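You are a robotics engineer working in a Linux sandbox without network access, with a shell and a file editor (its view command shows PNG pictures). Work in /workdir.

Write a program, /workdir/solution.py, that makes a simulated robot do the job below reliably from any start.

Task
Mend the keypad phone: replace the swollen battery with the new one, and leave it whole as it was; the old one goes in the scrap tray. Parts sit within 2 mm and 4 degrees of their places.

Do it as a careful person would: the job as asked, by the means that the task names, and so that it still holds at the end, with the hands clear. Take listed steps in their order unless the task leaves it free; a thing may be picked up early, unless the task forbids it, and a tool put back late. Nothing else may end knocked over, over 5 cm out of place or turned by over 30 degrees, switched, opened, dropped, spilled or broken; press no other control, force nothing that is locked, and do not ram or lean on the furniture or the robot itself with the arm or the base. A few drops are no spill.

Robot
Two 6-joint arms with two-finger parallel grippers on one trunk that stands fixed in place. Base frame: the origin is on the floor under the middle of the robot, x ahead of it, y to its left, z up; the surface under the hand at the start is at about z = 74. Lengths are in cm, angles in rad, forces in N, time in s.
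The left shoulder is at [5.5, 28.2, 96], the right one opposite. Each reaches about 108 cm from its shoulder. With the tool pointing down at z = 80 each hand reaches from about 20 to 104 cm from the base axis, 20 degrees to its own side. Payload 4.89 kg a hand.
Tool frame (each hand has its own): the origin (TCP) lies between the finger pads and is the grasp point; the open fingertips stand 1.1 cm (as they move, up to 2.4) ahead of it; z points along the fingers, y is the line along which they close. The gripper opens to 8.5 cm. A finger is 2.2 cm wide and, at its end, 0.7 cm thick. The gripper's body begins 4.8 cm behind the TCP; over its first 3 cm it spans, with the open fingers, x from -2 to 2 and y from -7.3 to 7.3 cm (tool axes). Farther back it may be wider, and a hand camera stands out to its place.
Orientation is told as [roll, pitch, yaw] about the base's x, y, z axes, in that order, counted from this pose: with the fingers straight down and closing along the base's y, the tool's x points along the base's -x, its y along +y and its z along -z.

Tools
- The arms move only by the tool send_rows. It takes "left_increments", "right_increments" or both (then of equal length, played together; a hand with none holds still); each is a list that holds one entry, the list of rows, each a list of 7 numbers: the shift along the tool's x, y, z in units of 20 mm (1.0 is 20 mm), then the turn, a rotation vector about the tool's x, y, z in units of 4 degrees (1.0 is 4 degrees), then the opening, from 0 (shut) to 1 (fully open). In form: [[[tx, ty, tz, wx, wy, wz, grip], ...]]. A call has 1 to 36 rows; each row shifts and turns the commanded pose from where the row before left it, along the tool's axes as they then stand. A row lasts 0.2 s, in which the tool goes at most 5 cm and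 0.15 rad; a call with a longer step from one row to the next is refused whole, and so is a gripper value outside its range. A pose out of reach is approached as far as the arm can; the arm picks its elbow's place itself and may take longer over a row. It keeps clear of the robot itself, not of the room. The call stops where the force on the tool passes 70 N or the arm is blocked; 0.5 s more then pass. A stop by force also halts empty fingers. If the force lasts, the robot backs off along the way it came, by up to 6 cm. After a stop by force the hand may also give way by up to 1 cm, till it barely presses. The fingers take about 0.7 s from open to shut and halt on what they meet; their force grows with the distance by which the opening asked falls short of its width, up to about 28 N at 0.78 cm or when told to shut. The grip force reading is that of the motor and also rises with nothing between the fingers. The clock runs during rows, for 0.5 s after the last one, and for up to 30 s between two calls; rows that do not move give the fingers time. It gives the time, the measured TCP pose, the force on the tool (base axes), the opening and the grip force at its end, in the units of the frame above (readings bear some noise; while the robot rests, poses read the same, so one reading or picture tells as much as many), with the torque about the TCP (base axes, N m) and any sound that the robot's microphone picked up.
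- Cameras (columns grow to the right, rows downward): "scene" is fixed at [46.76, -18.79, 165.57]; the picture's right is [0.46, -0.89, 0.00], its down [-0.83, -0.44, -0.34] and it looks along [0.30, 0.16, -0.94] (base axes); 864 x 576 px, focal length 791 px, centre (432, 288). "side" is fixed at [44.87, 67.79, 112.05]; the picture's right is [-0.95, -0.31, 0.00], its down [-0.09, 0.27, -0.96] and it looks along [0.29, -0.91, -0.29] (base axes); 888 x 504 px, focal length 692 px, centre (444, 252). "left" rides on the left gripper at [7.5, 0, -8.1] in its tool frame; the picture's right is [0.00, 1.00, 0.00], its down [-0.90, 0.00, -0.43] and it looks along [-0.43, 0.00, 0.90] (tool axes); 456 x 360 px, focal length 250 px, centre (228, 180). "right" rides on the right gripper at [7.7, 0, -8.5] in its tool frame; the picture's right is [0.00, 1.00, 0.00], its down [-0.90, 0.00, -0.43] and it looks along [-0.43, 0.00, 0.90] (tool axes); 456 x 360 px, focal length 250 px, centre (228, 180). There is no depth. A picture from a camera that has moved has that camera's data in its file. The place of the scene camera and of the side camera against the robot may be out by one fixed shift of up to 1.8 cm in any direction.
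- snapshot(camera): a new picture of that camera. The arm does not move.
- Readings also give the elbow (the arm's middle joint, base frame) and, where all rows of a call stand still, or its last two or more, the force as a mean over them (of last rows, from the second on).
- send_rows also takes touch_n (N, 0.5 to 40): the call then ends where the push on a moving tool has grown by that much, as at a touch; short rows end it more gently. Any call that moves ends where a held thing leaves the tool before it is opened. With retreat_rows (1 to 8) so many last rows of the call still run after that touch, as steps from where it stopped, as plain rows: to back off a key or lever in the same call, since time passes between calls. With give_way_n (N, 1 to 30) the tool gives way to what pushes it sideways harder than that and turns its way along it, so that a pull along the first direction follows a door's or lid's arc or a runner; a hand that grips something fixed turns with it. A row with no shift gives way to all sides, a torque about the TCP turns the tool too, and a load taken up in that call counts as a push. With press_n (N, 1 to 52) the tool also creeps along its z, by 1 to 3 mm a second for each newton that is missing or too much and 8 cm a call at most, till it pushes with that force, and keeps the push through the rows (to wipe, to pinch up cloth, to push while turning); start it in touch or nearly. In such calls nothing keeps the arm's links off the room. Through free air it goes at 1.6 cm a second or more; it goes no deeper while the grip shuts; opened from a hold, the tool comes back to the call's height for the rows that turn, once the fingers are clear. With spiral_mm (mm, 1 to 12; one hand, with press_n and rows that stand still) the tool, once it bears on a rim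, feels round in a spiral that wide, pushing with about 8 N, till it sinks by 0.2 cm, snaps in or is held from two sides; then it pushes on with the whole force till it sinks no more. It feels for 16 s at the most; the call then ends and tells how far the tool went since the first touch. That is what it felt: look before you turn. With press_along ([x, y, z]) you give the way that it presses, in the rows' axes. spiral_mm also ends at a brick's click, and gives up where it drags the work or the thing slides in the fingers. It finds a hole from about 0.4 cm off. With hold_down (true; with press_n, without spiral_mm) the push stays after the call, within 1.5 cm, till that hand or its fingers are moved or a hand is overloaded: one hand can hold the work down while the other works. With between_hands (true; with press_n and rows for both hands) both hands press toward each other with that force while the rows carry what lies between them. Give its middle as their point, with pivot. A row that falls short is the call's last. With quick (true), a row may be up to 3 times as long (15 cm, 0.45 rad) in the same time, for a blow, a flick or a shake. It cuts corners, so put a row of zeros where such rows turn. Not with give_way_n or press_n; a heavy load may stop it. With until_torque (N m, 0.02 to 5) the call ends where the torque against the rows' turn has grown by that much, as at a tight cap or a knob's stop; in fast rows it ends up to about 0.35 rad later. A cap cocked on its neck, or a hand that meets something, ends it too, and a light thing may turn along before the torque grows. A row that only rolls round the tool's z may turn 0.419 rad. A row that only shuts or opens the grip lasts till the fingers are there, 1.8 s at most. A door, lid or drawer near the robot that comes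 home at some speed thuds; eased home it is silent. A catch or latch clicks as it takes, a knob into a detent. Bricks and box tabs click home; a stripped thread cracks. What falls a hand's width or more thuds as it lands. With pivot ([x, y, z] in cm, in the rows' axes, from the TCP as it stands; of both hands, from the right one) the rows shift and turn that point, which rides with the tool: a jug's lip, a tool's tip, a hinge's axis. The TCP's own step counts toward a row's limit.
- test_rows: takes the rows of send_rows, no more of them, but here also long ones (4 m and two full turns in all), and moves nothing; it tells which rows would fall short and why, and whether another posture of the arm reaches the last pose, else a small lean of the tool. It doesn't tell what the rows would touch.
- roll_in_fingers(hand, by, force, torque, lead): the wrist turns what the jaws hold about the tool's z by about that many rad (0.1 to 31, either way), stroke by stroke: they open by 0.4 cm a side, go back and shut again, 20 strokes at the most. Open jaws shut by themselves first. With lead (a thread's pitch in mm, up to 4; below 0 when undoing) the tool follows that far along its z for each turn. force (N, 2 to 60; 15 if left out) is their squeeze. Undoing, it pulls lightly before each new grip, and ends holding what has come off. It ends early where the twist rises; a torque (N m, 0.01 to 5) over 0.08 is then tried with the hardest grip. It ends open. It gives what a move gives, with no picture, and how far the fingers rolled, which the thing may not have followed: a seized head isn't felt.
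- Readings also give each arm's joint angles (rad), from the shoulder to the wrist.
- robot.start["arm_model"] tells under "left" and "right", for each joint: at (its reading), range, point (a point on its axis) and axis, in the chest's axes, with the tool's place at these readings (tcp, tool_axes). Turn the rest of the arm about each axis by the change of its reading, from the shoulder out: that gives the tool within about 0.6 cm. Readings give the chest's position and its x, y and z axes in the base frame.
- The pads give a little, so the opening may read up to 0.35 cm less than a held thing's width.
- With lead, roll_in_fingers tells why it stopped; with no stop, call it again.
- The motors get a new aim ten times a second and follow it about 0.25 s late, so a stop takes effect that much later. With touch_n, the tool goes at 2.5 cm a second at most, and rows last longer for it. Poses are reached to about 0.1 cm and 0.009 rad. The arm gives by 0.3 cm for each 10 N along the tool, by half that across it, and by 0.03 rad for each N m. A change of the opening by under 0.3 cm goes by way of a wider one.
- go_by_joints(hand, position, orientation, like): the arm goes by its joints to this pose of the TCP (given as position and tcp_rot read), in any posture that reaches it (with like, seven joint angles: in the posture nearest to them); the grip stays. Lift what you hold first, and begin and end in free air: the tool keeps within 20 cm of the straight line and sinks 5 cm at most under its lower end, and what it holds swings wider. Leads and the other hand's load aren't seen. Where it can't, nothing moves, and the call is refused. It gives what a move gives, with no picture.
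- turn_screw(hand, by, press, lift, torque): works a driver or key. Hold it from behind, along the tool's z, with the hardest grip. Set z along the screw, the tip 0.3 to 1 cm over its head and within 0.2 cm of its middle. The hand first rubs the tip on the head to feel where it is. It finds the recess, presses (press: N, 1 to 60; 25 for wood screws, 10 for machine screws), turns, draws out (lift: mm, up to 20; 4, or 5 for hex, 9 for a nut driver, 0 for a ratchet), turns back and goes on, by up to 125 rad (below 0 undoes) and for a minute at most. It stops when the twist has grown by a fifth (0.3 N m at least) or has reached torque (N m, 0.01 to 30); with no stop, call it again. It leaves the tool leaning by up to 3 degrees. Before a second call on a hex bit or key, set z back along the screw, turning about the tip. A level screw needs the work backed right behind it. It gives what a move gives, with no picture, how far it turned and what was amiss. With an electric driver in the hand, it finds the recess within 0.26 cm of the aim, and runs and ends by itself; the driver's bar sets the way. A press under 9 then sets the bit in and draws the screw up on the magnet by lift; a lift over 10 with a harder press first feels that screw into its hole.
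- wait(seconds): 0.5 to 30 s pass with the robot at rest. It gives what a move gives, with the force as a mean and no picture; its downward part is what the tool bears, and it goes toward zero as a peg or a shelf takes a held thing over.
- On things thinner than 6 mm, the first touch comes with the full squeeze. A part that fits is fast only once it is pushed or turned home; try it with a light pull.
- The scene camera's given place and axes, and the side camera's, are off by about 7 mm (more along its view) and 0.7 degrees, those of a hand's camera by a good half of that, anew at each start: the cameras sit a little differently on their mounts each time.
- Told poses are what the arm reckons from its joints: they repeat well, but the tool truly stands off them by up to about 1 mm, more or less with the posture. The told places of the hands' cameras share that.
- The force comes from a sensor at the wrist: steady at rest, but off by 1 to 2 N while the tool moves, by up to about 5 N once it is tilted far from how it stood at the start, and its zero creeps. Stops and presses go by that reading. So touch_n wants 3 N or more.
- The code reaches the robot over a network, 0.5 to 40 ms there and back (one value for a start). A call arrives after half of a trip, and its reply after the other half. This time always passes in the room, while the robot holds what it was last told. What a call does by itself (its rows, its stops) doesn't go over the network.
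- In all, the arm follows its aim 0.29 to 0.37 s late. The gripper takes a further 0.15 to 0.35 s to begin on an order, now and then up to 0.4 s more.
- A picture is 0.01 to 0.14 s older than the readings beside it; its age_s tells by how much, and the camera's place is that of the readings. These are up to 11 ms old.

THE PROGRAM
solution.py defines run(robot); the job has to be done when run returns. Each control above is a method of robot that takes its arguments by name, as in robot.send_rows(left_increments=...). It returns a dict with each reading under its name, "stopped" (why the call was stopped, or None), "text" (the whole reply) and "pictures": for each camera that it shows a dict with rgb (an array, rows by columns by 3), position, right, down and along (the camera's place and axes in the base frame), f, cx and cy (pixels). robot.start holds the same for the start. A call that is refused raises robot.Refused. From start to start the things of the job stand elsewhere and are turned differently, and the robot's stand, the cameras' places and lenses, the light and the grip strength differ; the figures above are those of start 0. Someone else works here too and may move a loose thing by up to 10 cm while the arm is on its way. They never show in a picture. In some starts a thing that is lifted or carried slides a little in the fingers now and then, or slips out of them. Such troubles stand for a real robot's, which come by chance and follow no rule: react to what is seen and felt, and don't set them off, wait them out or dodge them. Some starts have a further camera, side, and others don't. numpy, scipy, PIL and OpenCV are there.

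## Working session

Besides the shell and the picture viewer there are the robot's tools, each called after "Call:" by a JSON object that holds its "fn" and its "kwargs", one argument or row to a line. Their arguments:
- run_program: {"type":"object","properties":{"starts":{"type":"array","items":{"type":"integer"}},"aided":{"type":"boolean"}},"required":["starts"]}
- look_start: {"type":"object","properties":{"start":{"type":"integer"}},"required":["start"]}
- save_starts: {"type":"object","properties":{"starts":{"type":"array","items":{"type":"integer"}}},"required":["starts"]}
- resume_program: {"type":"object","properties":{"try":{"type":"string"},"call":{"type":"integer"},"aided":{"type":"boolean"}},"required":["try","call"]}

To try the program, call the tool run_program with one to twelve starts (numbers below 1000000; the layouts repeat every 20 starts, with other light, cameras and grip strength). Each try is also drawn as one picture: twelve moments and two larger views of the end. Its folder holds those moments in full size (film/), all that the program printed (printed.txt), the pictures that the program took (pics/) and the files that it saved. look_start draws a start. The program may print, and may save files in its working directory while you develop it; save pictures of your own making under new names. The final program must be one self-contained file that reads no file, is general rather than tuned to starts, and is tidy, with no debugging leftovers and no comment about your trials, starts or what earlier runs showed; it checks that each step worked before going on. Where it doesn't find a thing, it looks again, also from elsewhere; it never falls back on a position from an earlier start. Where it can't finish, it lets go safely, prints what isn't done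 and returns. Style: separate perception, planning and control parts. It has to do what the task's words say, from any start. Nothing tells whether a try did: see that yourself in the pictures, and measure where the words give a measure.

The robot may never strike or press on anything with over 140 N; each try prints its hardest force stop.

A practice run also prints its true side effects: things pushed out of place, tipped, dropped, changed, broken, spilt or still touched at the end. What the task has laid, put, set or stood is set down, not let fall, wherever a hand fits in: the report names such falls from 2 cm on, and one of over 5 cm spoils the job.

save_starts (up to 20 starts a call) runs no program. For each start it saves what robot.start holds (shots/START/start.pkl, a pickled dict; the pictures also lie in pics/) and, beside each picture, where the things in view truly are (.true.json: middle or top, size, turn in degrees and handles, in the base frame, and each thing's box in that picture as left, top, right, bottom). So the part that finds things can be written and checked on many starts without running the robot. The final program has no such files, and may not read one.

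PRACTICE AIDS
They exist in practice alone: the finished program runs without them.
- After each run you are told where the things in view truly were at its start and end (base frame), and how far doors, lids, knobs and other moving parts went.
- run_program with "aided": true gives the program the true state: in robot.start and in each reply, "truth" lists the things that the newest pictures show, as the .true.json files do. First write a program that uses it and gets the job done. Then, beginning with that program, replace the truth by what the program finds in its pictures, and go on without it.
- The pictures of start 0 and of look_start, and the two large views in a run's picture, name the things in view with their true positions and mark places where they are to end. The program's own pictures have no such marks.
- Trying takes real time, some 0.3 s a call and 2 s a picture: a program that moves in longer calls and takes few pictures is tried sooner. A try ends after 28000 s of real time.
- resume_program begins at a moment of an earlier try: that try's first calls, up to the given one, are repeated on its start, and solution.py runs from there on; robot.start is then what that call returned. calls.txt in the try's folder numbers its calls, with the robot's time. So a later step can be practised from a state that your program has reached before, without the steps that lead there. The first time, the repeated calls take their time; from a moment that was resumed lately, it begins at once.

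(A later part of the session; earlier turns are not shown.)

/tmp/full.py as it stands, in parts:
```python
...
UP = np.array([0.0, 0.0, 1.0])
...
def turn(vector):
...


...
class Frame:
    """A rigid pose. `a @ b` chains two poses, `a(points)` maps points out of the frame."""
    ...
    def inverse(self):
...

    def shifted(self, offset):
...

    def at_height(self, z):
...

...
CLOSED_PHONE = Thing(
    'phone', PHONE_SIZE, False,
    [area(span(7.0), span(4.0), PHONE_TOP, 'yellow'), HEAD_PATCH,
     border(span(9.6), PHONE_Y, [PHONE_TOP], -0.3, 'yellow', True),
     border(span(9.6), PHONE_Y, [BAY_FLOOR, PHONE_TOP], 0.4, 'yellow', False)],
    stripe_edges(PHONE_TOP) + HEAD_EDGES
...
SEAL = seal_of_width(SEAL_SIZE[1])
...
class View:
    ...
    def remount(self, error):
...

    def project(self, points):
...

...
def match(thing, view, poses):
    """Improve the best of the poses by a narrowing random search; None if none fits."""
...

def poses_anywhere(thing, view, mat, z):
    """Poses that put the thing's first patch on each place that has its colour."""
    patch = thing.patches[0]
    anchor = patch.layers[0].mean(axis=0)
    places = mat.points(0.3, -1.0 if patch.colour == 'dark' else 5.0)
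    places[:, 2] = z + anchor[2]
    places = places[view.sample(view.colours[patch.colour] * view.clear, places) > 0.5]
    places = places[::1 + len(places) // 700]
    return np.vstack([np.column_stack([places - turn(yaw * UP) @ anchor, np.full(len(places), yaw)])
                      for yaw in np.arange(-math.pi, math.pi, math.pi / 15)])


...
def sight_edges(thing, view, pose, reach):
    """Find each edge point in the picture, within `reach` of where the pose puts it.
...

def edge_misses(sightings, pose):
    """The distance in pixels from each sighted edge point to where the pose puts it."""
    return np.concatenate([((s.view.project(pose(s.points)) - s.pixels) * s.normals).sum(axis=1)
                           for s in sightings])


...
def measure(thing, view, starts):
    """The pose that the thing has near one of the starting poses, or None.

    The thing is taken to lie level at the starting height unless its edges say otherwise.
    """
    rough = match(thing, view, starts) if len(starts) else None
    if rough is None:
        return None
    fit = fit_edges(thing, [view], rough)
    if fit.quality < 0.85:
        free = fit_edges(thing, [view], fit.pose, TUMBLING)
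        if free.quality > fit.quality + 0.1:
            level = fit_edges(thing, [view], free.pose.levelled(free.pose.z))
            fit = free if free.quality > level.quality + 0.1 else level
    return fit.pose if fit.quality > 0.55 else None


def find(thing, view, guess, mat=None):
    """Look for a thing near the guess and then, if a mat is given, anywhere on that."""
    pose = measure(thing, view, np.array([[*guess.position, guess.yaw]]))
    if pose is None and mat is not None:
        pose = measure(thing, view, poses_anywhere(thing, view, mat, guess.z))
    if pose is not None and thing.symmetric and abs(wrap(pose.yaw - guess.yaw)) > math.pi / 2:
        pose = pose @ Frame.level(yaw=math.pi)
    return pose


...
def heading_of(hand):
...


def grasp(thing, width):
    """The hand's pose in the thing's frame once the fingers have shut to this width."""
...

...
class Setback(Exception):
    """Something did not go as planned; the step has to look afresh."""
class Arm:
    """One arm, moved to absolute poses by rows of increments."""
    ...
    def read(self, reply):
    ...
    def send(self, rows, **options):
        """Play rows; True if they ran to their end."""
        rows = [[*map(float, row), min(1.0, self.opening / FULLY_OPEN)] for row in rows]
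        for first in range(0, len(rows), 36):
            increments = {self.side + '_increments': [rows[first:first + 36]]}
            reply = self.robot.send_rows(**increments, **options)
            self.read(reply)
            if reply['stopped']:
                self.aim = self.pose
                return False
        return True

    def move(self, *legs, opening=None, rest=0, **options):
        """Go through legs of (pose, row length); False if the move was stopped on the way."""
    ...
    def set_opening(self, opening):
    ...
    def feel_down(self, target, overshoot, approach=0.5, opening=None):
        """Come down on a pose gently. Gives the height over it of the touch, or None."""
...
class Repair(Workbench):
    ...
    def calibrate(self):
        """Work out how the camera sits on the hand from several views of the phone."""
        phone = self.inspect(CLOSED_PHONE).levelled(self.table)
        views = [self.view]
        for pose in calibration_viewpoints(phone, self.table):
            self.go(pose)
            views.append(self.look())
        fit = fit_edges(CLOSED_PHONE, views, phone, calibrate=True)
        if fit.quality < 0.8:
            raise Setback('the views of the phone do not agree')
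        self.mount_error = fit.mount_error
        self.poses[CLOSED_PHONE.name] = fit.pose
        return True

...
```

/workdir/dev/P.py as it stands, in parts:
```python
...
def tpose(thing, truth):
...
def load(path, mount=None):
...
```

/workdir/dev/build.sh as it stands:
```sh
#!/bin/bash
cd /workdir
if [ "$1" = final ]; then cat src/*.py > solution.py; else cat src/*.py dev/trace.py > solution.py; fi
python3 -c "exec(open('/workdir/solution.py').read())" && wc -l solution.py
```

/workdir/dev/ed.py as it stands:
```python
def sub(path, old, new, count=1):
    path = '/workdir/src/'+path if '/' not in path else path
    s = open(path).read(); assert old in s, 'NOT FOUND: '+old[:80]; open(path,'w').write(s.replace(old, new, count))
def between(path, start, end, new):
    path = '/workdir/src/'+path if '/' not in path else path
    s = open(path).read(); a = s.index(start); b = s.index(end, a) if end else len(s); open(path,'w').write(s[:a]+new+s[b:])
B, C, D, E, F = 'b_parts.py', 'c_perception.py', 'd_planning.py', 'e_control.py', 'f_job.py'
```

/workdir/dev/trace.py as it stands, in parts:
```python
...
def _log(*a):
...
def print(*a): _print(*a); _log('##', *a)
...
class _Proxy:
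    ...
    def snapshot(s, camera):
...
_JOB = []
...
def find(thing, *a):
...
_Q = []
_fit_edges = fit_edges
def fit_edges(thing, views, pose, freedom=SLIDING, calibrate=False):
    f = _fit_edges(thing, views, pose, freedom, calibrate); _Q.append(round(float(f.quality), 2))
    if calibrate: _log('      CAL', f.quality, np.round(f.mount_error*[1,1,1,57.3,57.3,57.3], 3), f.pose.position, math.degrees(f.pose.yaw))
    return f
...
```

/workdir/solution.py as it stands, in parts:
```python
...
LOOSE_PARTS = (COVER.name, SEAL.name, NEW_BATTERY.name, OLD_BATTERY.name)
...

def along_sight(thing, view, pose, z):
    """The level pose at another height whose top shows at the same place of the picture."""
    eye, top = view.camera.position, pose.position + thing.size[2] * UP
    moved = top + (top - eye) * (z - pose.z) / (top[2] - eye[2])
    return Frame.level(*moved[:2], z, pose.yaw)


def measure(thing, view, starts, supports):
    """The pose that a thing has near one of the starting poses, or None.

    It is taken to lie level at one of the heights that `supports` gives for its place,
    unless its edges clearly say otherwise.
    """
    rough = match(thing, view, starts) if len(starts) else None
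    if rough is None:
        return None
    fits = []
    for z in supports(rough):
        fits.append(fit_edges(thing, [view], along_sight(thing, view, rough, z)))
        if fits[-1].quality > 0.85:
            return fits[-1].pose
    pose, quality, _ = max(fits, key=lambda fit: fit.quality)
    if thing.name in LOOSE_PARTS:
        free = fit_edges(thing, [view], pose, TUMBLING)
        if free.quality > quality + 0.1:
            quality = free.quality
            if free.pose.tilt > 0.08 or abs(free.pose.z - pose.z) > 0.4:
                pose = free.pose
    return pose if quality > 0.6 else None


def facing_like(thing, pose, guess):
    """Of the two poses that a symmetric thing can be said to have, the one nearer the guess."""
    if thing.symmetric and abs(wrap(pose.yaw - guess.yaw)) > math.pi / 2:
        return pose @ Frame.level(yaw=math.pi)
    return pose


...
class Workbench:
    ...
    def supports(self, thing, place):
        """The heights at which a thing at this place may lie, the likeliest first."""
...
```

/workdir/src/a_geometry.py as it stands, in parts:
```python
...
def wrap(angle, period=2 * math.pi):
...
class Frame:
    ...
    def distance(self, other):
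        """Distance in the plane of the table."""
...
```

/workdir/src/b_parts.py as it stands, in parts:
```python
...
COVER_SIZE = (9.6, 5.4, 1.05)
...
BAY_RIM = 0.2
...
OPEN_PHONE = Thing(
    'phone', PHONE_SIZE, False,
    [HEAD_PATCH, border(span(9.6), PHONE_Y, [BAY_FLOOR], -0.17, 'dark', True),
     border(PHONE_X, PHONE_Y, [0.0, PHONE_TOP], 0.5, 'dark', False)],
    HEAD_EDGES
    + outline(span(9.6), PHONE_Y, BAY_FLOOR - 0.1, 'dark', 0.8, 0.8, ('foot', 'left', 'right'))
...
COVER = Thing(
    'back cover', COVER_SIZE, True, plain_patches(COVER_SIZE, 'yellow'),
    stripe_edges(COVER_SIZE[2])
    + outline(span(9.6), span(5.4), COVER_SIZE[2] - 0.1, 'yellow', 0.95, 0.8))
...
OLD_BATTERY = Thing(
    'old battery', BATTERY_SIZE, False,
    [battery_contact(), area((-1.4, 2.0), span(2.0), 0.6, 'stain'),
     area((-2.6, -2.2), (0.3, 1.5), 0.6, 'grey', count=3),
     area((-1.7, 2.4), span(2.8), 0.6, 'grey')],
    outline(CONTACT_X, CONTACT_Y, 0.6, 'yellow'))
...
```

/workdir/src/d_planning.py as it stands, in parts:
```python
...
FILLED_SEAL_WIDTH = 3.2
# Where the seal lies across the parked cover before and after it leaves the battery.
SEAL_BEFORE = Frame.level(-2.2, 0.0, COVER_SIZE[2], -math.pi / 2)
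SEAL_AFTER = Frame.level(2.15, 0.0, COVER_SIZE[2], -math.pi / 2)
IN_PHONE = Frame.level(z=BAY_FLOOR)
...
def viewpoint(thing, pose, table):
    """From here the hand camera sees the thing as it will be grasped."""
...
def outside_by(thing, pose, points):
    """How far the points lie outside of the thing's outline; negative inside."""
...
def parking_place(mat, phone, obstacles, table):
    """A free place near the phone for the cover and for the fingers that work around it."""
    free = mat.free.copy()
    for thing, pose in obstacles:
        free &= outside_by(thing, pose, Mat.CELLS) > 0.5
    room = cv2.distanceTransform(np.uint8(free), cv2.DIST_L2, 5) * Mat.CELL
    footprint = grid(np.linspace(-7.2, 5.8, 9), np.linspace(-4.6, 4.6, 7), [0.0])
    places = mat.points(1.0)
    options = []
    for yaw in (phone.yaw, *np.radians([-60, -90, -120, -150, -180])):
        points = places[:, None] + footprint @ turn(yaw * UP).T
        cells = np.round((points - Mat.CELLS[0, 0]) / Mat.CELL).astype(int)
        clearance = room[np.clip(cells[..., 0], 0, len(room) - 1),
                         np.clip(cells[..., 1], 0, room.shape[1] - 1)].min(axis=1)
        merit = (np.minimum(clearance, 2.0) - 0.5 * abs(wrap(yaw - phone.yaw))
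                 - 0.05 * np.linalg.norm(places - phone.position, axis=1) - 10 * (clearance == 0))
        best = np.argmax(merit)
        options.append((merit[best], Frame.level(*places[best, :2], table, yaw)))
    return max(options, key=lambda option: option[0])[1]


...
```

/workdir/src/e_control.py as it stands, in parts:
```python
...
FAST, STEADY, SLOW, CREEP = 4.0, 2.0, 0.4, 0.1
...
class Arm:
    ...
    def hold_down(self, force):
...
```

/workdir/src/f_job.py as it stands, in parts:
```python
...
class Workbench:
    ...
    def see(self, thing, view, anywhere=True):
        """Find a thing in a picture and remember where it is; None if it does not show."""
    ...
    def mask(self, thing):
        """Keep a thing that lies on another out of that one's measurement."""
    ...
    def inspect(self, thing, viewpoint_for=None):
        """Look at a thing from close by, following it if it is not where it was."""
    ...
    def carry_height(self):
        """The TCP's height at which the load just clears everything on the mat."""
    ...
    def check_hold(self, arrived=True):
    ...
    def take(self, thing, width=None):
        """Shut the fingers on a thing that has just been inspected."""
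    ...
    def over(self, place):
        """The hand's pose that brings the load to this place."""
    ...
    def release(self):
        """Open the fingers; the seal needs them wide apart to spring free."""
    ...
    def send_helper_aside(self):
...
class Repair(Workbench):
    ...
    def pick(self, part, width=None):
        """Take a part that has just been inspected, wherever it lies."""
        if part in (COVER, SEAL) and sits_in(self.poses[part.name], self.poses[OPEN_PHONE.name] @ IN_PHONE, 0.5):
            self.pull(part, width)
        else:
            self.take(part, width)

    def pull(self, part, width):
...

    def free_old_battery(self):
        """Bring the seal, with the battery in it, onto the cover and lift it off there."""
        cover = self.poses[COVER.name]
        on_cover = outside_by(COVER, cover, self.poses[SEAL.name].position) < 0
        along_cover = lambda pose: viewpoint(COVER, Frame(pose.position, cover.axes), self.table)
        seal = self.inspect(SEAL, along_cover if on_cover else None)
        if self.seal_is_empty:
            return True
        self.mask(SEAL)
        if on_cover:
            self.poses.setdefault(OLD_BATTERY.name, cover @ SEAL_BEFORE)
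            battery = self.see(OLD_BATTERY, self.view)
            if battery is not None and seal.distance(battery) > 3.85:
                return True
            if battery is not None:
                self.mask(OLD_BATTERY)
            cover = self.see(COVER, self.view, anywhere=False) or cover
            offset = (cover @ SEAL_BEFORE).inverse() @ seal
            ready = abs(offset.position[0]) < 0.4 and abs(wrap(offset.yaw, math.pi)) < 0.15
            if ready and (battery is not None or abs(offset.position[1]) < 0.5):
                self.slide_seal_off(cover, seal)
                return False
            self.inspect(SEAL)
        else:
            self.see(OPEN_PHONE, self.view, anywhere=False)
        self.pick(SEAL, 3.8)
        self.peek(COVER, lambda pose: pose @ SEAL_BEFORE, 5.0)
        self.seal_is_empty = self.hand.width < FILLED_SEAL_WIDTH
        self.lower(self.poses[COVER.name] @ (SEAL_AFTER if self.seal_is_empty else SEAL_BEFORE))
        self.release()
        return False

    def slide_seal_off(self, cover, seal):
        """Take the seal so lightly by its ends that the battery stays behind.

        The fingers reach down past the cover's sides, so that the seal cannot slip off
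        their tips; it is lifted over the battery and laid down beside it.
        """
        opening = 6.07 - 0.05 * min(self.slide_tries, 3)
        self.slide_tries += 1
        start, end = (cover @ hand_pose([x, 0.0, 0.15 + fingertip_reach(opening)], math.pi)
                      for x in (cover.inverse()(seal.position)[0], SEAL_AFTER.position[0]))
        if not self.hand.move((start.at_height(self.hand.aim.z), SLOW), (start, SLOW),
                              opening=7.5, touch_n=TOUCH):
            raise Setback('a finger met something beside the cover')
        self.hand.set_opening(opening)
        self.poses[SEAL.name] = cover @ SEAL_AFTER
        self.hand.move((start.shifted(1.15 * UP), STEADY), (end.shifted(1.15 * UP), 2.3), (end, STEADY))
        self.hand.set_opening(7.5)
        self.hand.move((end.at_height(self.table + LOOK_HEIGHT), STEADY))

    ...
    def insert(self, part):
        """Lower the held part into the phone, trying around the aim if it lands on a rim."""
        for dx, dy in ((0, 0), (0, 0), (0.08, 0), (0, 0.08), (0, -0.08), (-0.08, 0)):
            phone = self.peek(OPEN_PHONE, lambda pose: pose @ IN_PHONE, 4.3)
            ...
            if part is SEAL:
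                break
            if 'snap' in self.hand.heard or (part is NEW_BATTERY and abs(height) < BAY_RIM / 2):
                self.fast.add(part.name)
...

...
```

```bash
cd /workdir && cat > dev/lg.sh <<'EOF'
#!/bin/bash
# compact view of a log: lg.sh run from_call to_call
awk -v a=$2 -v b=$3 '{ if ($1 ~ /^[0-9]+$/) n=$1; if (n>=a && n<=b) print }' /workdir/runs/$1/log.txt | grep -v "snap right" | sed -E 's/ +/ /g; s/stopped in row/stop/; s/true tilt/tt/; s/\[ /[/g; s/ \]/]/g' | cut -c1-175
EOF
chmod +x dev/lg.sh; grep -n "CAL\|##" runs/038_start1[25]/log.txt; dev/lg.sh 038_start15 33 112
```

```text
runs/038_start12/log.txt:22:      CAL 0.9929824561403509 [ 0.15 -0.05  0.34  0.34  0.07 -0.14] [72.26 -9.94 73.98] -100.83189394276359
runs/038_start12/log.txt:70:## Trying again: the seal slipped from the fingers.
runs/038_start12/log.txt:224:## The phone has its new battery and is closed; the old one is in the scrap tray.
runs/038_start15/log.txt:22:      CAL 0.9991258741258742 [ 0.22 -0.16 -0.33 -0.17  0.02 -0.  ] [ 56.87 -10.28  74.02] -159.43388745697197
runs/038_start15/log.txt:67:## Trying again: the seal slipped from the fingers.
runs/038_start15/log.txt:93:## Trying again: the seal slipped from the fingers.
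runs/038_start15/log.txt:115:## Trying again: the seal slipped from the fingers.
runs/038_start15/log.txt:284:## The phone has its new battery and is closed; the old one is in the scrap tray.
 33 [62.4] r n=4 p=[56.96 -10.24 81.02] F=[-0.2 0.5 -0.2] w=8.53 gf=0.1 
 find seal: [56.95 -10.22 75.02] yaw -159.3 tilt 0.0 ERR [-0.07 -0.06 0.02] -0.3 tt 0 q=[1.0]
 find phone: [56.93 -10.22 74.02] yaw -159.2 tilt 0.0 ERR [-0.06 -0.07 0.02] -0.2 tt 0 q=[1.0]
pull seal
 35 [66.7] l n=18 p=[66.58 -3.38 87.35] F=[1.3 1.3 0.4] w=0.19 gf=0.1 
 36 [68.4] l n=5 p=[63.6 -6.95 79.35] F=[1.5 1.2 0.7] w=0.19 gf=0.1 
 find phone: [56.93 -10.23 74.02] yaw -159.2 tilt 0.0 ERR [-0.06 -0.06 0.02] -0.2 tt 0 q=[0.98]
 38 [71.0] l n=14 touch_n p=[63.61 -6.98 78.66] F=[0.9 0.5 1.1] w=0.19 gf=0.0 stop 10 TOUCH
take seal
 39 [73.7] r n=10 touch_n p=[56.99 -10.2 77.47] F=[0.2 0.4 0.1] w=5.51 gf=0.1 
 40 [75.6] r n=1 p=[56.97 -10.22 77.44] F=[0.8 0.3 0.] w=3.75 gf=34.9 
 41 [78.0] l n=5 press_n,press_along,hold_down p=[63.61 -6.94 78.64] F=[-1. 2.4 10.1] w=0.0 gf=4.4 heard: pop
 42 [88.2] r n=10 p=[56.94 -10.14 78.95] F=[0.6 0.5 -0.1] w=0.0 gf=26.7 stop 10 the held thing left the tool; the commanded pose is now the measured one
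 43 [89.1] r n=1 p=[56.93 -10.14 78.95] F=[0.5 0.3 -0.1] w=0.0 gf=26.6 
## Trying again: the seal slipped from the fingers.
let_go
 44 [90.9] l n=6 p=[66.65 -3.25 87.01] F=[1.5 0.9 -0.2] w=1.0 gf=0.2 
 45 [95.2] l n=18 p=[44.94 51.98 101.98] F=[0. -0.5 0.] w=1.0 gf=0.0 
 46 [96.6] r n=1 p=[56.97 -10.15 78.93] F=[0.2 0.7 0.] w=2.48 gf=0.0 
 47 [97.7] r n=2 p=[56.94 -10.16 81.03] F=[0.5 0.8 -0.2] w=2.48 gf=0.1 
free_old_battery
 48 [99.4] r n=2 p=[56.95 -10.16 81.04] F=[-0.1 0.4 -0.2] w=8.53 gf=0.0 
 find seal: [57.11 -10.59 75.02] yaw -161.5 tilt 0.0 ERR [-0.01 -0.01 -0.08] -0.5 tt 2 q=[0.88]
 find phone: [56.93 -10.3 74.02] yaw -159.4 tilt 0.0 ERR [-0.03 0.01 0.02] -0.4 tt 0 q=[1.0]
pull seal
 50 [103.8] l n=18 p=[66.74 -3.42 87.45] F=[1.1 1.1 0.4] w=0.19 gf=0.1 
 51 [105.5] l n=5 p=[63.68 -7.15 79.38] F=[1.4 1.3 0.8] w=0.19 gf=0.0 
 find phone: [56.91 -10.31 74.02] yaw -159.4 tilt 0.0 ERR [-0.02 0.01 0.02] -0.4 tt 0 q=[0.79]
 53 [108.2] l n=14 touch_n p=[63.72 -7.14 78.65] F=[1.4 0.9 0.9] w=0.19 gf=0.1 stop 11 TOUCH
take seal
 54 [110.8] r n=10 touch_n p=[56.96 -10.33 77.46] F=[0.4 0.3 0.1] w=5.51 gf=0.1 
 55 [112.1] r n=1 p=[56.94 -10.32 77.51] F=[0.5 0. 2.] w=3.83 gf=35.9 
 56 [113.8] l n=5 press_n,press_along,hold_down p=[63.74 -7.16 78.64] F=[-0.7 1.6 9.9] w=0.19 gf=0.4 
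 57 [116.4] r n=10 p=[56.91 -10.27 78.97] F=[0.5 0.5 -0.9] w=3.75 gf=35.5 
 58 [118.3] l n=6 p=[66.72 -3.38 87.02] F=[0.9 0.8 -0.1] w=1.0 gf=0.0 
 59 [122.6] l n=18 p=[45.02 51.94 102.07] F=[0.3 -0.7 -0.5] w=1.0 gf=0.1 
 60 [124.3] r n=14 p=[56.13 -8.84 79.4] F=[0.2 0.4 -0.2] w=0.0 gf=28.5 stop 7 the held thing left the tool; the commanded pose is now the measured one
 61 [125.2] r n=1 p=[56.14 -8.87 79.4] F=[0.3 0.2 -0.4] w=0.0 gf=28.4 
## Trying again: the seal slipped from the fingers.
let_go
 62 [126.4] r n=1 p=[56.14 -8.86 79.4] F=[0.2 0.6 -0.2] w=2.48 gf=0.0 
 63 [127.3] r n=1 p=[56.13 -8.88 81.02] F=[0.7 0.5 -0.8] w=2.48 gf=0.0 
free_old_battery
 64 [129.0] r n=2 p=[56.13 -8.88 81.01] F=[0.7 0.5 -0.8] w=8.48 gf=0.0 
 find seal: [56.06 -7.27 75.11] yaw 172.9 tilt 10.7 ERR [-0.07 0.07 1.11] -0.1 tt 16 q=[0.53, 1.0]
 66 [130.1] r n=2 p=[56.06 -7.28 81.01] F=[0.3 0.4 0.2] w=8.48 gf=0.0 
 find seal: [56.08 -7.23 75.05] yaw 172.7 tilt 13.0 ERR [-0.08 0.02 1.05] -0.3 tt 16 q=[0.39, 1.0]
 find phone: [56.86 -10.2 74.02] yaw -160.2 tilt 0.0 ERR [0.03 0.01 0.02] -0.2 tt 0 q=[1.0]
take seal
 68 [133.3] r n=12 touch_n p=[55.79 -6.76 77.37] F=[0.6 1.2 -0.6] w=5.48 gf=0.2 
 69 [135.2] r n=1 p=[55.79 -6.75 77.4] F=[-0.7 1.9 1.4] w=3.67 gf=31.0 
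 70 [139.4] r n=12 p=[54.18 -5.18 80.07] F=[0.8 0. -0.5] w=3.73 gf=35.0 
 held[0.21 -0.04 -0.17] seal: [54.15 -5. 77.48] yaw 109.7 tilt 1.3 ERR [0.11 0.01 0.18] -0.3 tt 2 q=[0.85, 1.0, 1.0]
 find back cover: [50.49 -1.21 74.02] yaw -160.0 tilt 0.0 ERR [-0.02 -0.09 0.02] -0.0 tt 0 q=[1.0]
lower
 72 [142.4] r n=4 p=[52.58 -0.67 79.63] F=[0.6 0.4 -0.1] w=0.0 gf=24.3 stop 4 the held thing left the tool; the commanded pose is now the measured one
 73 [143.3] r n=1 p=[52.58 -0.67 79.63] F=[0.7 0.6 0.3] w=0.0 gf=27.9 
## Trying again: the seal slipped from the fingers.
let_go
 74 [144.8] r n=1 p=[52.58 -0.67 79.63] F=[0.7 0.4 0.2] w=2.48 gf=0.1 
 75 [145.6] r n=1 p=[52.54 -0.66 80.99] F=[0.5 0.7 -0.4] w=2.48 gf=0.1 
free_old_battery
 76 [148.9] r n=13 p=[52.52 -0.43 81.04] F=[0.3 0.1 0.1] w=8.53 gf=0.1 
 find seal: [52.98 -0.54 75.07] yaw 108.1 tilt 0.0 ERR [0.06 0. 0.07] -0.9 tt 0 q=[1.0]
 find old battery: None q=[0.0, 0.0, 0.0, 0.0, 0.0]
 find back cover: [50.46 -1.22 74.02] yaw -160.0 tilt 0.0 ERR [0.01 -0.09 0.02] +0.0 tt 0 q=[1.0]
slide_seal_off
 78 [152.6] r n=14 touch_n p=[52.9 -0.3 76.07] F=[0. 0.4 0.2] w=7.53 gf=0.1 
 79 [154.1] r n=1 p=[52.9 -0.31 76.07] F=[0.3 0.7 0.5] w=6.13 gf=0.5 
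 80 [155.7] r n=5 p=[48.46 -1.94 76.11] F=[0.5 0.3 0.2] w=6.13 gf=0.2 
 81 [157.0] r n=1 p=[48.47 -1.95 76.08] F=[-0.2 0.7 0.] w=7.53 gf=0.1 
 82 [158.2] r n=3 p=[48.42 -1.99 81.01] F=[0.5 0.7 -0.2] w=7.53 gf=0.2 
free_old_battery
 83 [159.5] r n=2 p=[48.41 -1.99 81.01] F=[0.5 0.8 -0.3] w=8.53 gf=0.0 
 find seal: [48.4 -1.97 75.07] yaw 109.1 tilt 0.0 ERR [0.03 -0.02 0.07] -0.9 tt 0 q=[1.0]
 find old battery: [52.94 -0.42 75.07] yaw 108.4 tilt 0.0 ERR [-0.03 -0.04 0.07] -0.6 tt 0 q=[1.0]
scrap_old_battery
 85 [160.9] r n=3 p=[52.96 -0.38 80.96] F=[0.4 0.5 -0.1] w=8.53 gf=0.1 
 find old battery: [52.87 -0.42 75.07] yaw 108.8 tilt 0.0 ERR [-0. 0.04 0.07] -0.2 tt 0 q=[1.0]
take old battery
 87 [163.8] r n=11 touch_n p=[52.9 -0.34 77.18] F=[0.2 0.8 0.3] w=6.64 gf=0.0 
 88 [165.9] r n=1 p=[52.89 -0.34 77.19] F=[0.5 0.5 0.6] w=5.59 gf=34.2 
 89 [169.8] r n=16 p=[64.62 -22.34 79.04] F=[0.2 1. -0.4] w=5.59 gf=34.8 
 find scrap tray: [62.48 -21.97 74.02] yaw -0.4 tilt 0.0 ERR [-0.03 -0.02 0.02] -0.4 tt 0 q=[0.77]
lower
 91 [171.1] r n=3 p=[62.56 -21.93 79.12] F=[0.7 0.4 -0.4] w=5.59 gf=34.8 
 92 [174.3] r n=16 touch_n p=[62.53 -21.93 76.6] F=[0.2 0.8 0.4] w=5.59 gf=34.1 stop 13 TOUCH
 -> lower 0.05987642396583226 
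 93 [175.6] r n=1 p=[62.53 -21.93 76.6] F=[0.4 0.5 0.3] w=6.59 gf=0.2 
 94 [176.8] r n=3 p=[62.57 -21.94 81.] F=[0.4 0.3 -0.8] w=6.59 gf=0.3 
scrap_old_battery
 95 [178.5] r n=2 p=[62.47 -21.95 81.] F=[0.9 0.4 -0.4] w=8.48 gf=0.0 
 find old battery: [62.51 -21.92 74.42] yaw 89.9 tilt 0.0 ERR [0.08 -0.01 0.02] -0.1 tt 0 q=[1.0]
 find scrap tray: [62.44 -21.98 74.02] yaw -0.5 tilt 0.0 ERR [-0.02 -0.06 0.02] -0.5 tt 0 q=[0.99]
fit new battery
 97 [181.1] r n=9 p=[64.04 8.68 80.95] F=[0.6 0.2 0.3] w=8.48 gf=0.0 
 find new battery: [63.61 9.13 75.32] yaw -122.7 tilt 0.0 ERR [-0.03 -0. 0.02] -0.7 tt 0 q=[0.91]
take new battery
 99 [183.8] r n=10 touch_n p=[63.66 9.1 77.78] F=[0.6 0.2 0.2] w=5.0 gf=0.2 
 100 [185.3] r n=1 p=[63.66 9.1 77.79] F=[0.3 0.7 0.7] w=3.59 gf=34.8 
insert new battery
 101 [188.5] r n=13 p=[60.96 -8.73 79.44] F=[0.6 0.9 -0.4] w=3.59 gf=34.7 
 held[0.04 -0. 0.] new battery: [60.91 -8.75 76.97] yaw -160.5 tilt 0.4 ERR [-0.03 -0.04 0.07] -0.5 tt 0 q=[0.88]
 find phone: [56.89 -10.19 74.02] yaw -160.1 tilt 0.0 ERR [-0.03 -0.08 0.02] -0.1 tt 0 q=[1.0]
lower
 103 [190.1] r n=4 p=[56.93 -10.17 79.38] F=[0.8 1. -0.2] w=3.59 gf=34.4 
 104 [193.3] r n=17 touch_n p=[56.91 -10.18 77.58] F=[0.1 0.2 0.3] w=3.59 gf=34.7 stop 13 TOUCH
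 -> lower 0.09000103296413897 
 105 [194.5] r n=1 p=[56.92 -10.18 77.58] F=[0.2 0.5 0.5] w=5.0 gf=0.0 
 106 [195.6] r n=2 p=[56.92 -10.17 81.] F=[0.4 0.2 -0.6] w=5.0 gf=0.0 
fit new battery
 107 [197.3] r n=2 p=[56.94 -10.17 81.] F=[0.4 0.5 -0.3] w=8.48 gf=0.0 
 find new battery: [56.88 -10.18 75.02] yaw -160.1 tilt 0.0 ERR [0.01 -0.03 0.02] -0.1 tt 0 q=[0.93]
 find phone: [56.88 -10.2 74.02] yaw -160.1 tilt 0.0 ERR [-0.02 -0.08 0.02] -0.1 tt 0 q=[1.0]
fit seal
 109 [200.7] r n=13 p=[48.4 -2. 81.04] F=[0.6 0.4 -0.3] w=8.48 gf=0.0 
 find seal: [48.37 -1.96 75.07] yaw 109.0 tilt 0.0 ERR [0.05 0.01 0.07] -1.0 tt 0 q=[1.0]
take seal
 111 [203.4] r n=10 touch_n p=[48.42 -2. 77.64] F=[0.7 0.3 0.1] w=5.48 gf=0.2 
 112 [204.9] r n=1 p=[48.41 -1.99 77.82] F=[-0.5 -0.6 5.6] w=2.08 gf=34.9 
insert seal
```

```bash
cd /workdir && dev/lg.sh 038_start12 38 48; python3 - <<'EOF'
exec(open('/workdir/dev/ed.py').read())
between(C,'def edge_misses','def along_sight','''def edge_misses(sighting, pose):
    """The distance in pixels from each sighted edge point to where the pose puts it."""
    expected = sighting.view.project(pose(sighting.points))
    return ((expected - sighting.pixels) * sighting.normals).sum(axis=1)


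# How far a fit may be expected to move a pose: shifts along, then turns about, its axes.
SLIDING = np.array([1.0, 1.0, 0.0, 0.0, 0.0, 0.3])
TUMBLING = np.array([1.0, 1.0, 1.0, 0.3, 0.3, 0.3])
SLIPPING = np.array([1.0, 0.3, 0.5, 0.0, 0.1, 0.02])
MOUNT_PLAY = np.array([0.3, 0.3, 0.5, 0.01, 0.01, 0.01])
EDGE_TOLERANCE = 1.2

Fit = namedtuple('Fit', 'pose quality')


def nudged(pose, change):
    return pose @ Frame(change[:3], turn(change[3:]))


def fit_edges(thing, view, pose, freedom=SLIDING):
    """Fit a pose to the edges; its quality is the share of visible edge points that agree."""
    def misses(values):
        return np.concatenate([edge_misses(sighting, nudged(pose, values * freedom)), 0.3 * values])

    best = np.zeros(6)
    for reach, tolerance in ((0.45, 2.0), (0.3, 1.0), (0.2, 0.5), (0.2, 0.5)):
        sighting = sight_edges(thing, view, nudged(pose, best * freedom), reach)
        best = least_squares(misses, best, loss='cauchy', f_scale=tolerance, max_nfev=12).x
    hits = sighting.outward[np.abs(misses(best)[:-6]) < EDGE_TOLERANCE]
    pinned_down = np.abs(hits).sum(axis=0)[:2].min() >= 4
    return Fit(nudged(pose, best * freedom), pinned_down * len(hits) / max(1, sighting.possible))


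def fit_mount_error(thing, views, guess):
    """The camera's mounting error that makes views of one level thing agree, or None."""
    sightings = []
    for view in views:
        fit = fit_edges(thing, view, match(thing, view, pose_rows(guess)) or guess, TUMBLING)
        if fit.quality > 0.8:
            sightings.append(sight_edges(thing, view, fit.pose, 0.2))
    if len(sightings) < 3:
        return None

    def misses(values):
        for view in views:
            view.remount(values[6:] * MOUNT_PLAY)
        pose = nudged(guess, values[:6] * SLIDING)
        return np.concatenate([edge_misses(sighting, pose) for sighting in sightings] + [0.3 * values])

    best = least_squares(misses, np.zeros(12), loss='soft_l1').x
    best = least_squares(misses, best, loss='cauchy', f_scale=0.5).x
    return best[6:] * MOUNT_PLAY if np.mean(np.abs(misses(best)) < EDGE_TOLERANCE) > 0.9 else None


''')
between(C,'    fits = []\n','def facing_like','''    fits = []
    for z in supports(rough):
        fits.append(fit_edges(thing, view, along_sight(thing, view, rough, z)))
        if fits[-1].quality > 0.85:
            return fits[-1].pose
    level = max(fits, key=lambda fit: fit.quality)
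    free = fit_edges(thing, view, level.pose, TUMBLING)
    if free.quality < max(0.75, level.quality + 0.1):
        return level.pose if level.quality > 0.6 else None
    is_loose = thing.name in LOOSE_PARTS
    if free.pose.tilt < 0.08 and abs(free.pose.z - level.pose.z) < (0.4 if is_loose else 1.2):
        return along_sight(thing, view, free.pose, level.pose.z)
    return free.pose if is_loose else None


''')
sub(C,"def poses_anywhere(",'''def pose_rows(pose):
    return np.array([[*pose.position, pose.yaw]])


def poses_anywhere(''')
sub(C,"np.array([[*guess.position, guess.yaw]])","pose_rows(guess)",5)
sub(C,"fit_edges(thing, [view], ","fit_edges(thing, view, ",5)
between(F,"        fit = fit_edges(CLOSED_PHONE","        return True",'''        error = fit_mount_error(CLOSED_PHONE, views, phone)
        if error is None:
            raise Setback('the views of the phone do not agree')
        self.mount_error = error
''')
between('dev/trace.py',"def fit_edges(","_init =",'''def fit_edges(*a):
    f = _fit_edges(*a); _Q.append(round(float(f.quality), 2)); return f
_fme = fit_mount_error
def fit_mount_error(*a):
    _Q.clear(); e = _fme(*a); _log('      CAL', _Q, e is not None and np.round(e*[1,1,1,57.3,57.3,57.3], 3)); return e
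''')
EOF
dev/build.sh; cp solution.py /tmp/full.py; cat > /tmp/a.py <<'EOF'
exec(open('/workdir/dev/P.py').read())
for r in ('038_start12','038_start15','037_start0'):
    L = [load(f'runs/{r}/s{n:03d}.pkl') for n in (8,10,12,14)]
    t=time.time(); e = fit_mount_error(CLOSED_PHONE, [v for v,d in L], L[0][1]['P']['phone']); print(e*[1,1,1,57.3,57.3,57.3], time.time()-t)
for r in ('038_start1','038_start6'):
    v,d = load(f'runs/{r}/s008.pkl'); p = find(CLOSED_PHONE, v, d['P']['phone'], lambda p:[74.0]); print(tpose(CLOSED_PHONE,d['truth']).inverse()(p.position))
EOF
python3 /tmp/a.py
cat > dev/g1.py <<'EOF'

def run(robot):
    r = _Proxy(robot); h = Arm(r, 'right'); _JOB[:] = [type('J',(),dict(hand=h, mount_error=np.zeros(6), table=74, held=None, mat=None, poses={}, robot=r))]
    r.snapshot(camera='right')
    def S():
        t = r.truth['battery seal']; return Frame.level(*t['centre'][:2], t['foot_top_z'][0], math.radians(t['yaw'])), t
    home = S()[0]
    for asked in (0, 3.5, 3.2, 3.65, 0, 3.5, 3.35):
        s, t = S()
        if t['tilt'] > 3 or abs(s.z-home.z) > 0.15: print('BAD', t); return
        g = min((s@Frame.level(yaw=y)@grasp(SEAL, 3.85) for y in (0, math.pi)), key=lambda p: abs(heading_of(p)-0.4)).shifted(0.03*UP)
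        h.move((g.at_height(80), 2), opening=5.5); h.move((g, 1)); h.set_opening(asked)
        out = [f'{asked}: w{h.width} gf{r.last["right_grip_force"]}']
        up = g.shifted(0.8*UP)
        for k in range(7):
            ok = h.move((up@Frame.level(0.8, 0.8, 0, 0.3), 0.5), (up, 0.5)) if k else h.move((up, 0.3))
            s, t = S(); out.append(f"{h.pose.z-t['centre'][2]+0.45:.2f}/{h.width}/t{t['tilt']}")
            if not ok or h.width < 3: break
        print(*out)
        if h.width > 1:
            h.feel_down(g, 0.2); h.set_opening(8.5)
        h.move((g.at_height(80), 2), opening=8.5)
        if 1 < float(out[-1].split('/')[1]) < 3: print('EMPTY'); return
EOF
cat /tmp/full.py dev/g1.py > solution.py
```

```text
 38 [74.0] l n=15 touch_n p=[73.48 -2.77 78.69] F=[1.2 -0.4 1.6] w=0.16 gf=0.0 stop 11 TOUCH
take seal
 39 [76.6] r n=10 touch_n p=[72.21 -9.97 77.4] F=[0.4 -0.4 0.7] w=5.5 gf=0.0 
 40 [78.7] r n=1 p=[72.19 -10.01 77.5] F=[0.5 0.4 -0.1] w=3.71 gf=24.1 
 41 [80.3] l n=5 press_n,press_along,hold_down p=[73.49 -2.78 78.68] F=[-1.8 0.4 11.9] w=0.06 gf=3.2 heard: pop
 42 [83.0] r n=10 p=[72.25 -10.03 78.9] F=[1. 0.3 -0.6] w=3.81 gf=23.9 
 43 [84.8] l n=6 p=[74.35 1.98 87.08] F=[0.9 -0.5 1.1] w=0.99 gf=0.1 
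 44 [88.6] l n=16 p=[45.3 52.11 102.12] F=[0. 0. 0.3] w=0.99 gf=0.1 
 45 [94.4] r n=24 p=[63.3 -28.09 79.41] F=[0.4 -0.2 0.3] w=0.0 gf=17.7 stop 24 the held thing left the tool; the commanded pose is now the measured one
 46 [95.2] r n=1 p=[63.3 -28.08 79.41] F=[1. 0. 0.5] w=0.0 gf=18.2 
## Trying again: the seal slipped from the fingers.
let_go
 47 [96.4] r n=1 p=[63.3 -28.08 79.41] F=[1. 0. 0.2] w=2.5 gf=0.0 
 48 [97.2] r n=1 p=[63.28 -28.1 80.96] F=[0.3 0.3 -0.4] w=2.5 gf=0.1 
free_old_battery
1340 solution.py
[ 0.147 -0.056  0.342  0.333  0.072 -0.143] 0.28256845474243164
[ 0.224 -0.167 -0.332 -0.201 -0.001  0.001] 0.276261568069458
[-0.084 -0.007  0.005 -0.231  0.66  -0.14 ] 0.26598286628723145
[-0.42  -0.343  0.   ]
[-0.708  0.224  0.   ]
```

Call:
{"fn": "resume_program", "kwargs": {
  "try": "runs/038_start15",
  "call": 76,
  "aided": true
}}

```text
start 15: the program ran to its end; ended at 168 s after 9 calls; force stops 0; side effects: kp seal is still touched; picture: runs/039_start15/film.png
truly, at the start (base frame, cm): keypad phone middle [58.2, -9.8, 75.0], turned -159.0 degrees; new battery middle [63.6, 9.1, 75.6], turned -122.0 degrees; yellow back cover middle [56.9, -10.3, 75.5], turned -159.0 degrees; scrap top [62.5, -22.0, 74.4], turned -90.0 degrees; tool housing middle [65.5, 25.0, 79.0], turned -90.0 degrees; battery board middle [63.6, 9.1, 74.6], turned -122.0 degrees; winding rod middle [65.6, 31.9, 79.2], turned -90.0 degrees; knurled chuck nut middle [59.0, 28.5, 75.3], turned -90.0 degrees; collet middle [52.5, 25.0, 75.1], turned -90.0 degrees; grey parts board middle [56.0, 28.5, 75.4], turned -90.0 degrees; nose piece middle [46.2, 25.0, 75.6], turned -90.0 degrees; chuck body middle [52.5, 32.0, 75.4], turned -90.0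 degrees; scrap tray middle [62.5, -22.0, 75.2], turned -90.0 degrees; leaflet middle [87.6, -10.4, 87.3], turned -91.0 degrees; ball bearing middle [46.2, 32.0, 75.5], turned -90.0 degrees; leaflet middle [83.4, 43.5, 87.3], turned -90.0 degrees
truly, at the end (base frame, cm): keypad phone middle [58.2, -9.8, 75.0], turned -160.0 degrees; new battery middle [63.6, 9.1, 75.6], turned -122.0 degrees; battery seal middle [50.8, -1.6, 76.9], turned 102.0 degrees; yellow back cover middle [52.3, -0.5, 74.5], turned -156.0 degrees; swollen battery middle [50.4, -1.6, 75.3], turned 102.0 degrees; scrap top [62.5, -22.0, 74.4], turned -90.0 degrees; battery board middle [63.6, 9.1, 74.6], turned -122.0 degrees; scrap tray middle [62.5, -22.0, 75.2], turned -90.0 degrees; collet middle [52.5, 25.0, 75.1], turned -90.0 degrees; nose piece middle [46.2, 25.0, 75.6], turned -90.0 degrees; tool housing middle [65.5, 25.0, 79.0], turned -90.0 degrees; grey parts board middle [56.0, 28.5, 75.4], turned -90.0 degrees; knurled chuck nut middle [59.0, 28.5, 75.3], turned -90.0 degrees; chuck body middle [52.5, 32.0, 75.4], turned -90.0 degrees; ball bearing middle [46.2, 32.0, 75.5], turned -90.0 degrees; winding rod middle [65.6, 31.9, 79.2], turned -90.0 degrees
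0: w3.65 gf33.5 2.42/3.83/t0 2.56/3.75/t0 2.68/3.83/t0 3.28/0.0/t0
BAD {'name': 'battery seal', 'centre': [50.9, -1.6, 76.9], 'size': [6.3, 4.3, 0.9], 'yaw': 102.0, 'tilt': 33, 'foot_top_z': [75.0, 78.7]}
```

```bash
cd /workdir && sed -i 's/for asked in (0, 3.5, 3.2, 3.65, 0, 3.5, 3.35):/for asked in (3.5, 3.2, 3.65, 3.35, 3.75, 3.55, 3.45):/; s/if not ok or h.width < 3: break/if not ok or h.width < 3 or h.pose.z-s.z > 2.62: break/' dev/g1.py && cat /tmp/full.py dev/g1.py > solution.py
```

```text
(no output)
```

Call:
{"fn": "resume_program", "kwargs": {
  "try": "runs/038_start15",
  "call": 76,
  "aided": true
}}

```text
start 15: the program ran to its end; ended at 161 s after 8 calls; force stops 0; side effects: kp seal is still touched; picture: runs/040_start15/film.png
truly, at the start (base frame, cm): keypad phone middle [58.2, -9.8, 75.0], turned -159.0 degrees; new battery middle [63.6, 9.1, 75.6], turned -122.0 degrees; yellow back cover middle [56.9, -10.3, 75.5], turned -159.0 degrees; scrap top [62.5, -22.0, 74.4], turned -90.0 degrees; tool housing middle [65.5, 25.0, 79.0], turned -90.0 degrees; battery board middle [63.6, 9.1, 74.6], turned -122.0 degrees; winding rod middle [65.6, 31.9, 79.2], turned -90.0 degrees; knurled chuck nut middle [59.0, 28.5, 75.3], turned -90.0 degrees; collet middle [52.5, 25.0, 75.1], turned -90.0 degrees; grey parts board middle [56.0, 28.5, 75.4], turned -90.0 degrees; nose piece middle [46.2, 25.0, 75.6], turned -90.0 degrees; chuck body middle [52.5, 32.0, 75.4], turned -90.0 degrees; scrap tray middle [62.5, -22.0, 75.2], turned -90.0 degrees; leaflet middle [87.6, -10.4, 87.3], turned -91.0 degrees; ball bearing middle [46.2, 32.0, 75.5], turned -90.0 degrees; leaflet middle [83.4, 43.5, 87.3], turned -90.0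 degrees
truly, at the end (base frame, cm): keypad phone middle [58.2, -9.8, 75.0], turned -160.0 degrees; new battery middle [63.6, 9.1, 75.6], turned -122.0 degrees; battery seal middle [50.4, -1.9, 77.1], turned 96.0 degrees; yellow back cover middle [50.7, -1.2, 74.5], turned -161.0 degrees; swollen battery middle [50.0, -2.0, 75.4], turned 96.0 degrees; scrap top [62.5, -22.0, 74.4], turned -90.0 degrees; battery board middle [63.6, 9.1, 74.6], turned -122.0 degrees; scrap tray middle [62.5, -22.0, 75.2], turned -90.0 degrees; collet middle [52.5, 25.0, 75.1], turned -90.0 degrees; nose piece middle [46.2, 25.0, 75.6], turned -90.0 degrees; tool housing middle [65.5, 25.0, 79.0], turned -90.0 degrees; grey parts board middle [56.0, 28.5, 75.4], turned -90.0 degrees; knurled chuck nut middle [59.0, 28.5, 75.3], turned -90.0 degrees; grey parts board middle [56.0, 58.5, 74.6], turned -90.0 degrees; chuck body middle [52.5, 32.0, 75.4], turned -90.0 degrees; ball bearing middle [46.2, 32.0, 75.5], turned -90.0 degrees
3.5: w3.89 gf10.4 3.21/3.51/t0
BAD {'name': 'battery seal', 'centre': [50.4, -1.9, 77.1], 'size': [6.3, 4.3, 0.9], 'yaw': 96.0, 'tilt': 37, 'foot_top_z': [75.1, 79.2]}
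```

```bash
cd /workdir && python3 - <<'EOF'
exec(open('/workdir/dev/ed.py').read())
sub(D,"SEAL_BEFORE = Frame.level(-2.2, 0.0, COVER_SIZE[2], -math.pi / 2)","SEAL_BEFORE = Frame.level(-2.2, 0.0, COVER_SIZE[2], math.pi / 2)")
sub(D,"SEAL_AFTER = Frame.level(2.15, 0.0, COVER_SIZE[2], -math.pi / 2)","SEAL_AFTER = Frame.level(2.15, 0.0, COVER_SIZE[2], math.pi / 2)")
sub(D,'''    """A free place near the phone for the cover and for the fingers that work around it."""''','''    """A free place near the phone for the cover and for the fingers that work around it.

    Across the phone is best: then the seal gets onto the cover without a turn.
    """''')
sub(D,'''    for yaw in (phone.yaw, *np.radians([-60, -90, -120, -150, -180])):
''','''    for askew in np.radians([0, 25, -25, 50, -50]):
        yaw = phone.yaw - math.pi / 2 + askew
''')
sub(D,"0.5 * abs(wrap(yaw - phone.yaw))","0.8 * abs(askew)")
between(F,"        self.take(part, width)\n        self.helper.hold_down","    def free_old_battery",'''        self.helper.hold_down(20.0 if part is COVER else 12.0)
        self.take(part, width)
        self.cover_loosened = True
        start = self.hand.aim
        if part is COVER:
            legs = [(start.shifted(1.5 * UP), 0.15)]
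        else:
            on_rim = start.shifted(0.8 * now.axes[:, 0] + BAY_RIM * UP)
            legs = [(start.shifted(0.8 * UP), 0.2), (on_rim.shifted(0.6 * UP), 1.0), (on_rim, SLOW)]
        self.check_hold(self.hand.move(*legs))
        self.send_helper_aside()

''')
between(F,"    def free_old_battery","    def slide_seal_off",'''    def free_old_battery(self):
        """Bring the seal, with the battery in it, onto the cover and lift it off there."""
        def along_cover(pose):
            return viewpoint(COVER, Frame(pose.position, self.poses[COVER.name].axes), self.table)

        if outside_by(COVER, self.poses[COVER.name], self.poses[SEAL.name].position) < 0:
            seal = self.inspect(SEAL, along_cover)
            if self.seal_is_empty:
                return True
            self.mask(SEAL)
            self.poses.setdefault(OLD_BATTERY.name, self.poses[COVER.name] @ SEAL_BEFORE)
            battery = self.see(OLD_BATTERY, self.view)
            if battery is not None:
                if seal.distance(battery) > 3.85:
                    return True
                self.mask(OLD_BATTERY)
            cover = self.see(COVER, self.view, anywhere=False) or self.inspect(COVER)
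            offset = (cover @ SEAL_BEFORE).inverse() @ seal
            in_line = abs(offset.position[0]) < 0.45 and abs(wrap(offset.yaw, math.pi)) < 0.15
            if in_line and (battery is not None or abs(offset.position[1]) < 0.5):
                self.slide_seal_off(cover, seal)
                return False
        self.inspect(SEAL)
        self.mask(SEAL)
        for thing in (OPEN_PHONE, COVER):
            self.see(thing, self.view, anywhere=False)
        self.pick(SEAL, 3.8)
        self.seal_is_empty = self.hand.width < FILLED_SEAL_WIDTH
        self.hop(self.poses[COVER.name] @ (SEAL_AFTER if self.seal_is_empty else SEAL_BEFORE))
        self.release()
        return False

    def hop(self, place):
        """Carry the load to a place in one short move: the filled seal creeps out of the
        fingers while it hangs, and is pushed back into them as it lands."""
        target, clear = self.over(place), self.carry_height()
        self.check_hold(self.hand.move(
            (self.hand.aim.at_height(clear), 1.0), (target.at_height(clear), 3.0),
            (target.shifted(0.6 * UP), STEADY), (target, 0.3), rest=1))

''')
sub(F,"abs(height) < BAY_RIM / 2","-0.1 < height < 0.17")
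EOF
dev/build.sh
```

```text
1358 solution.py
```

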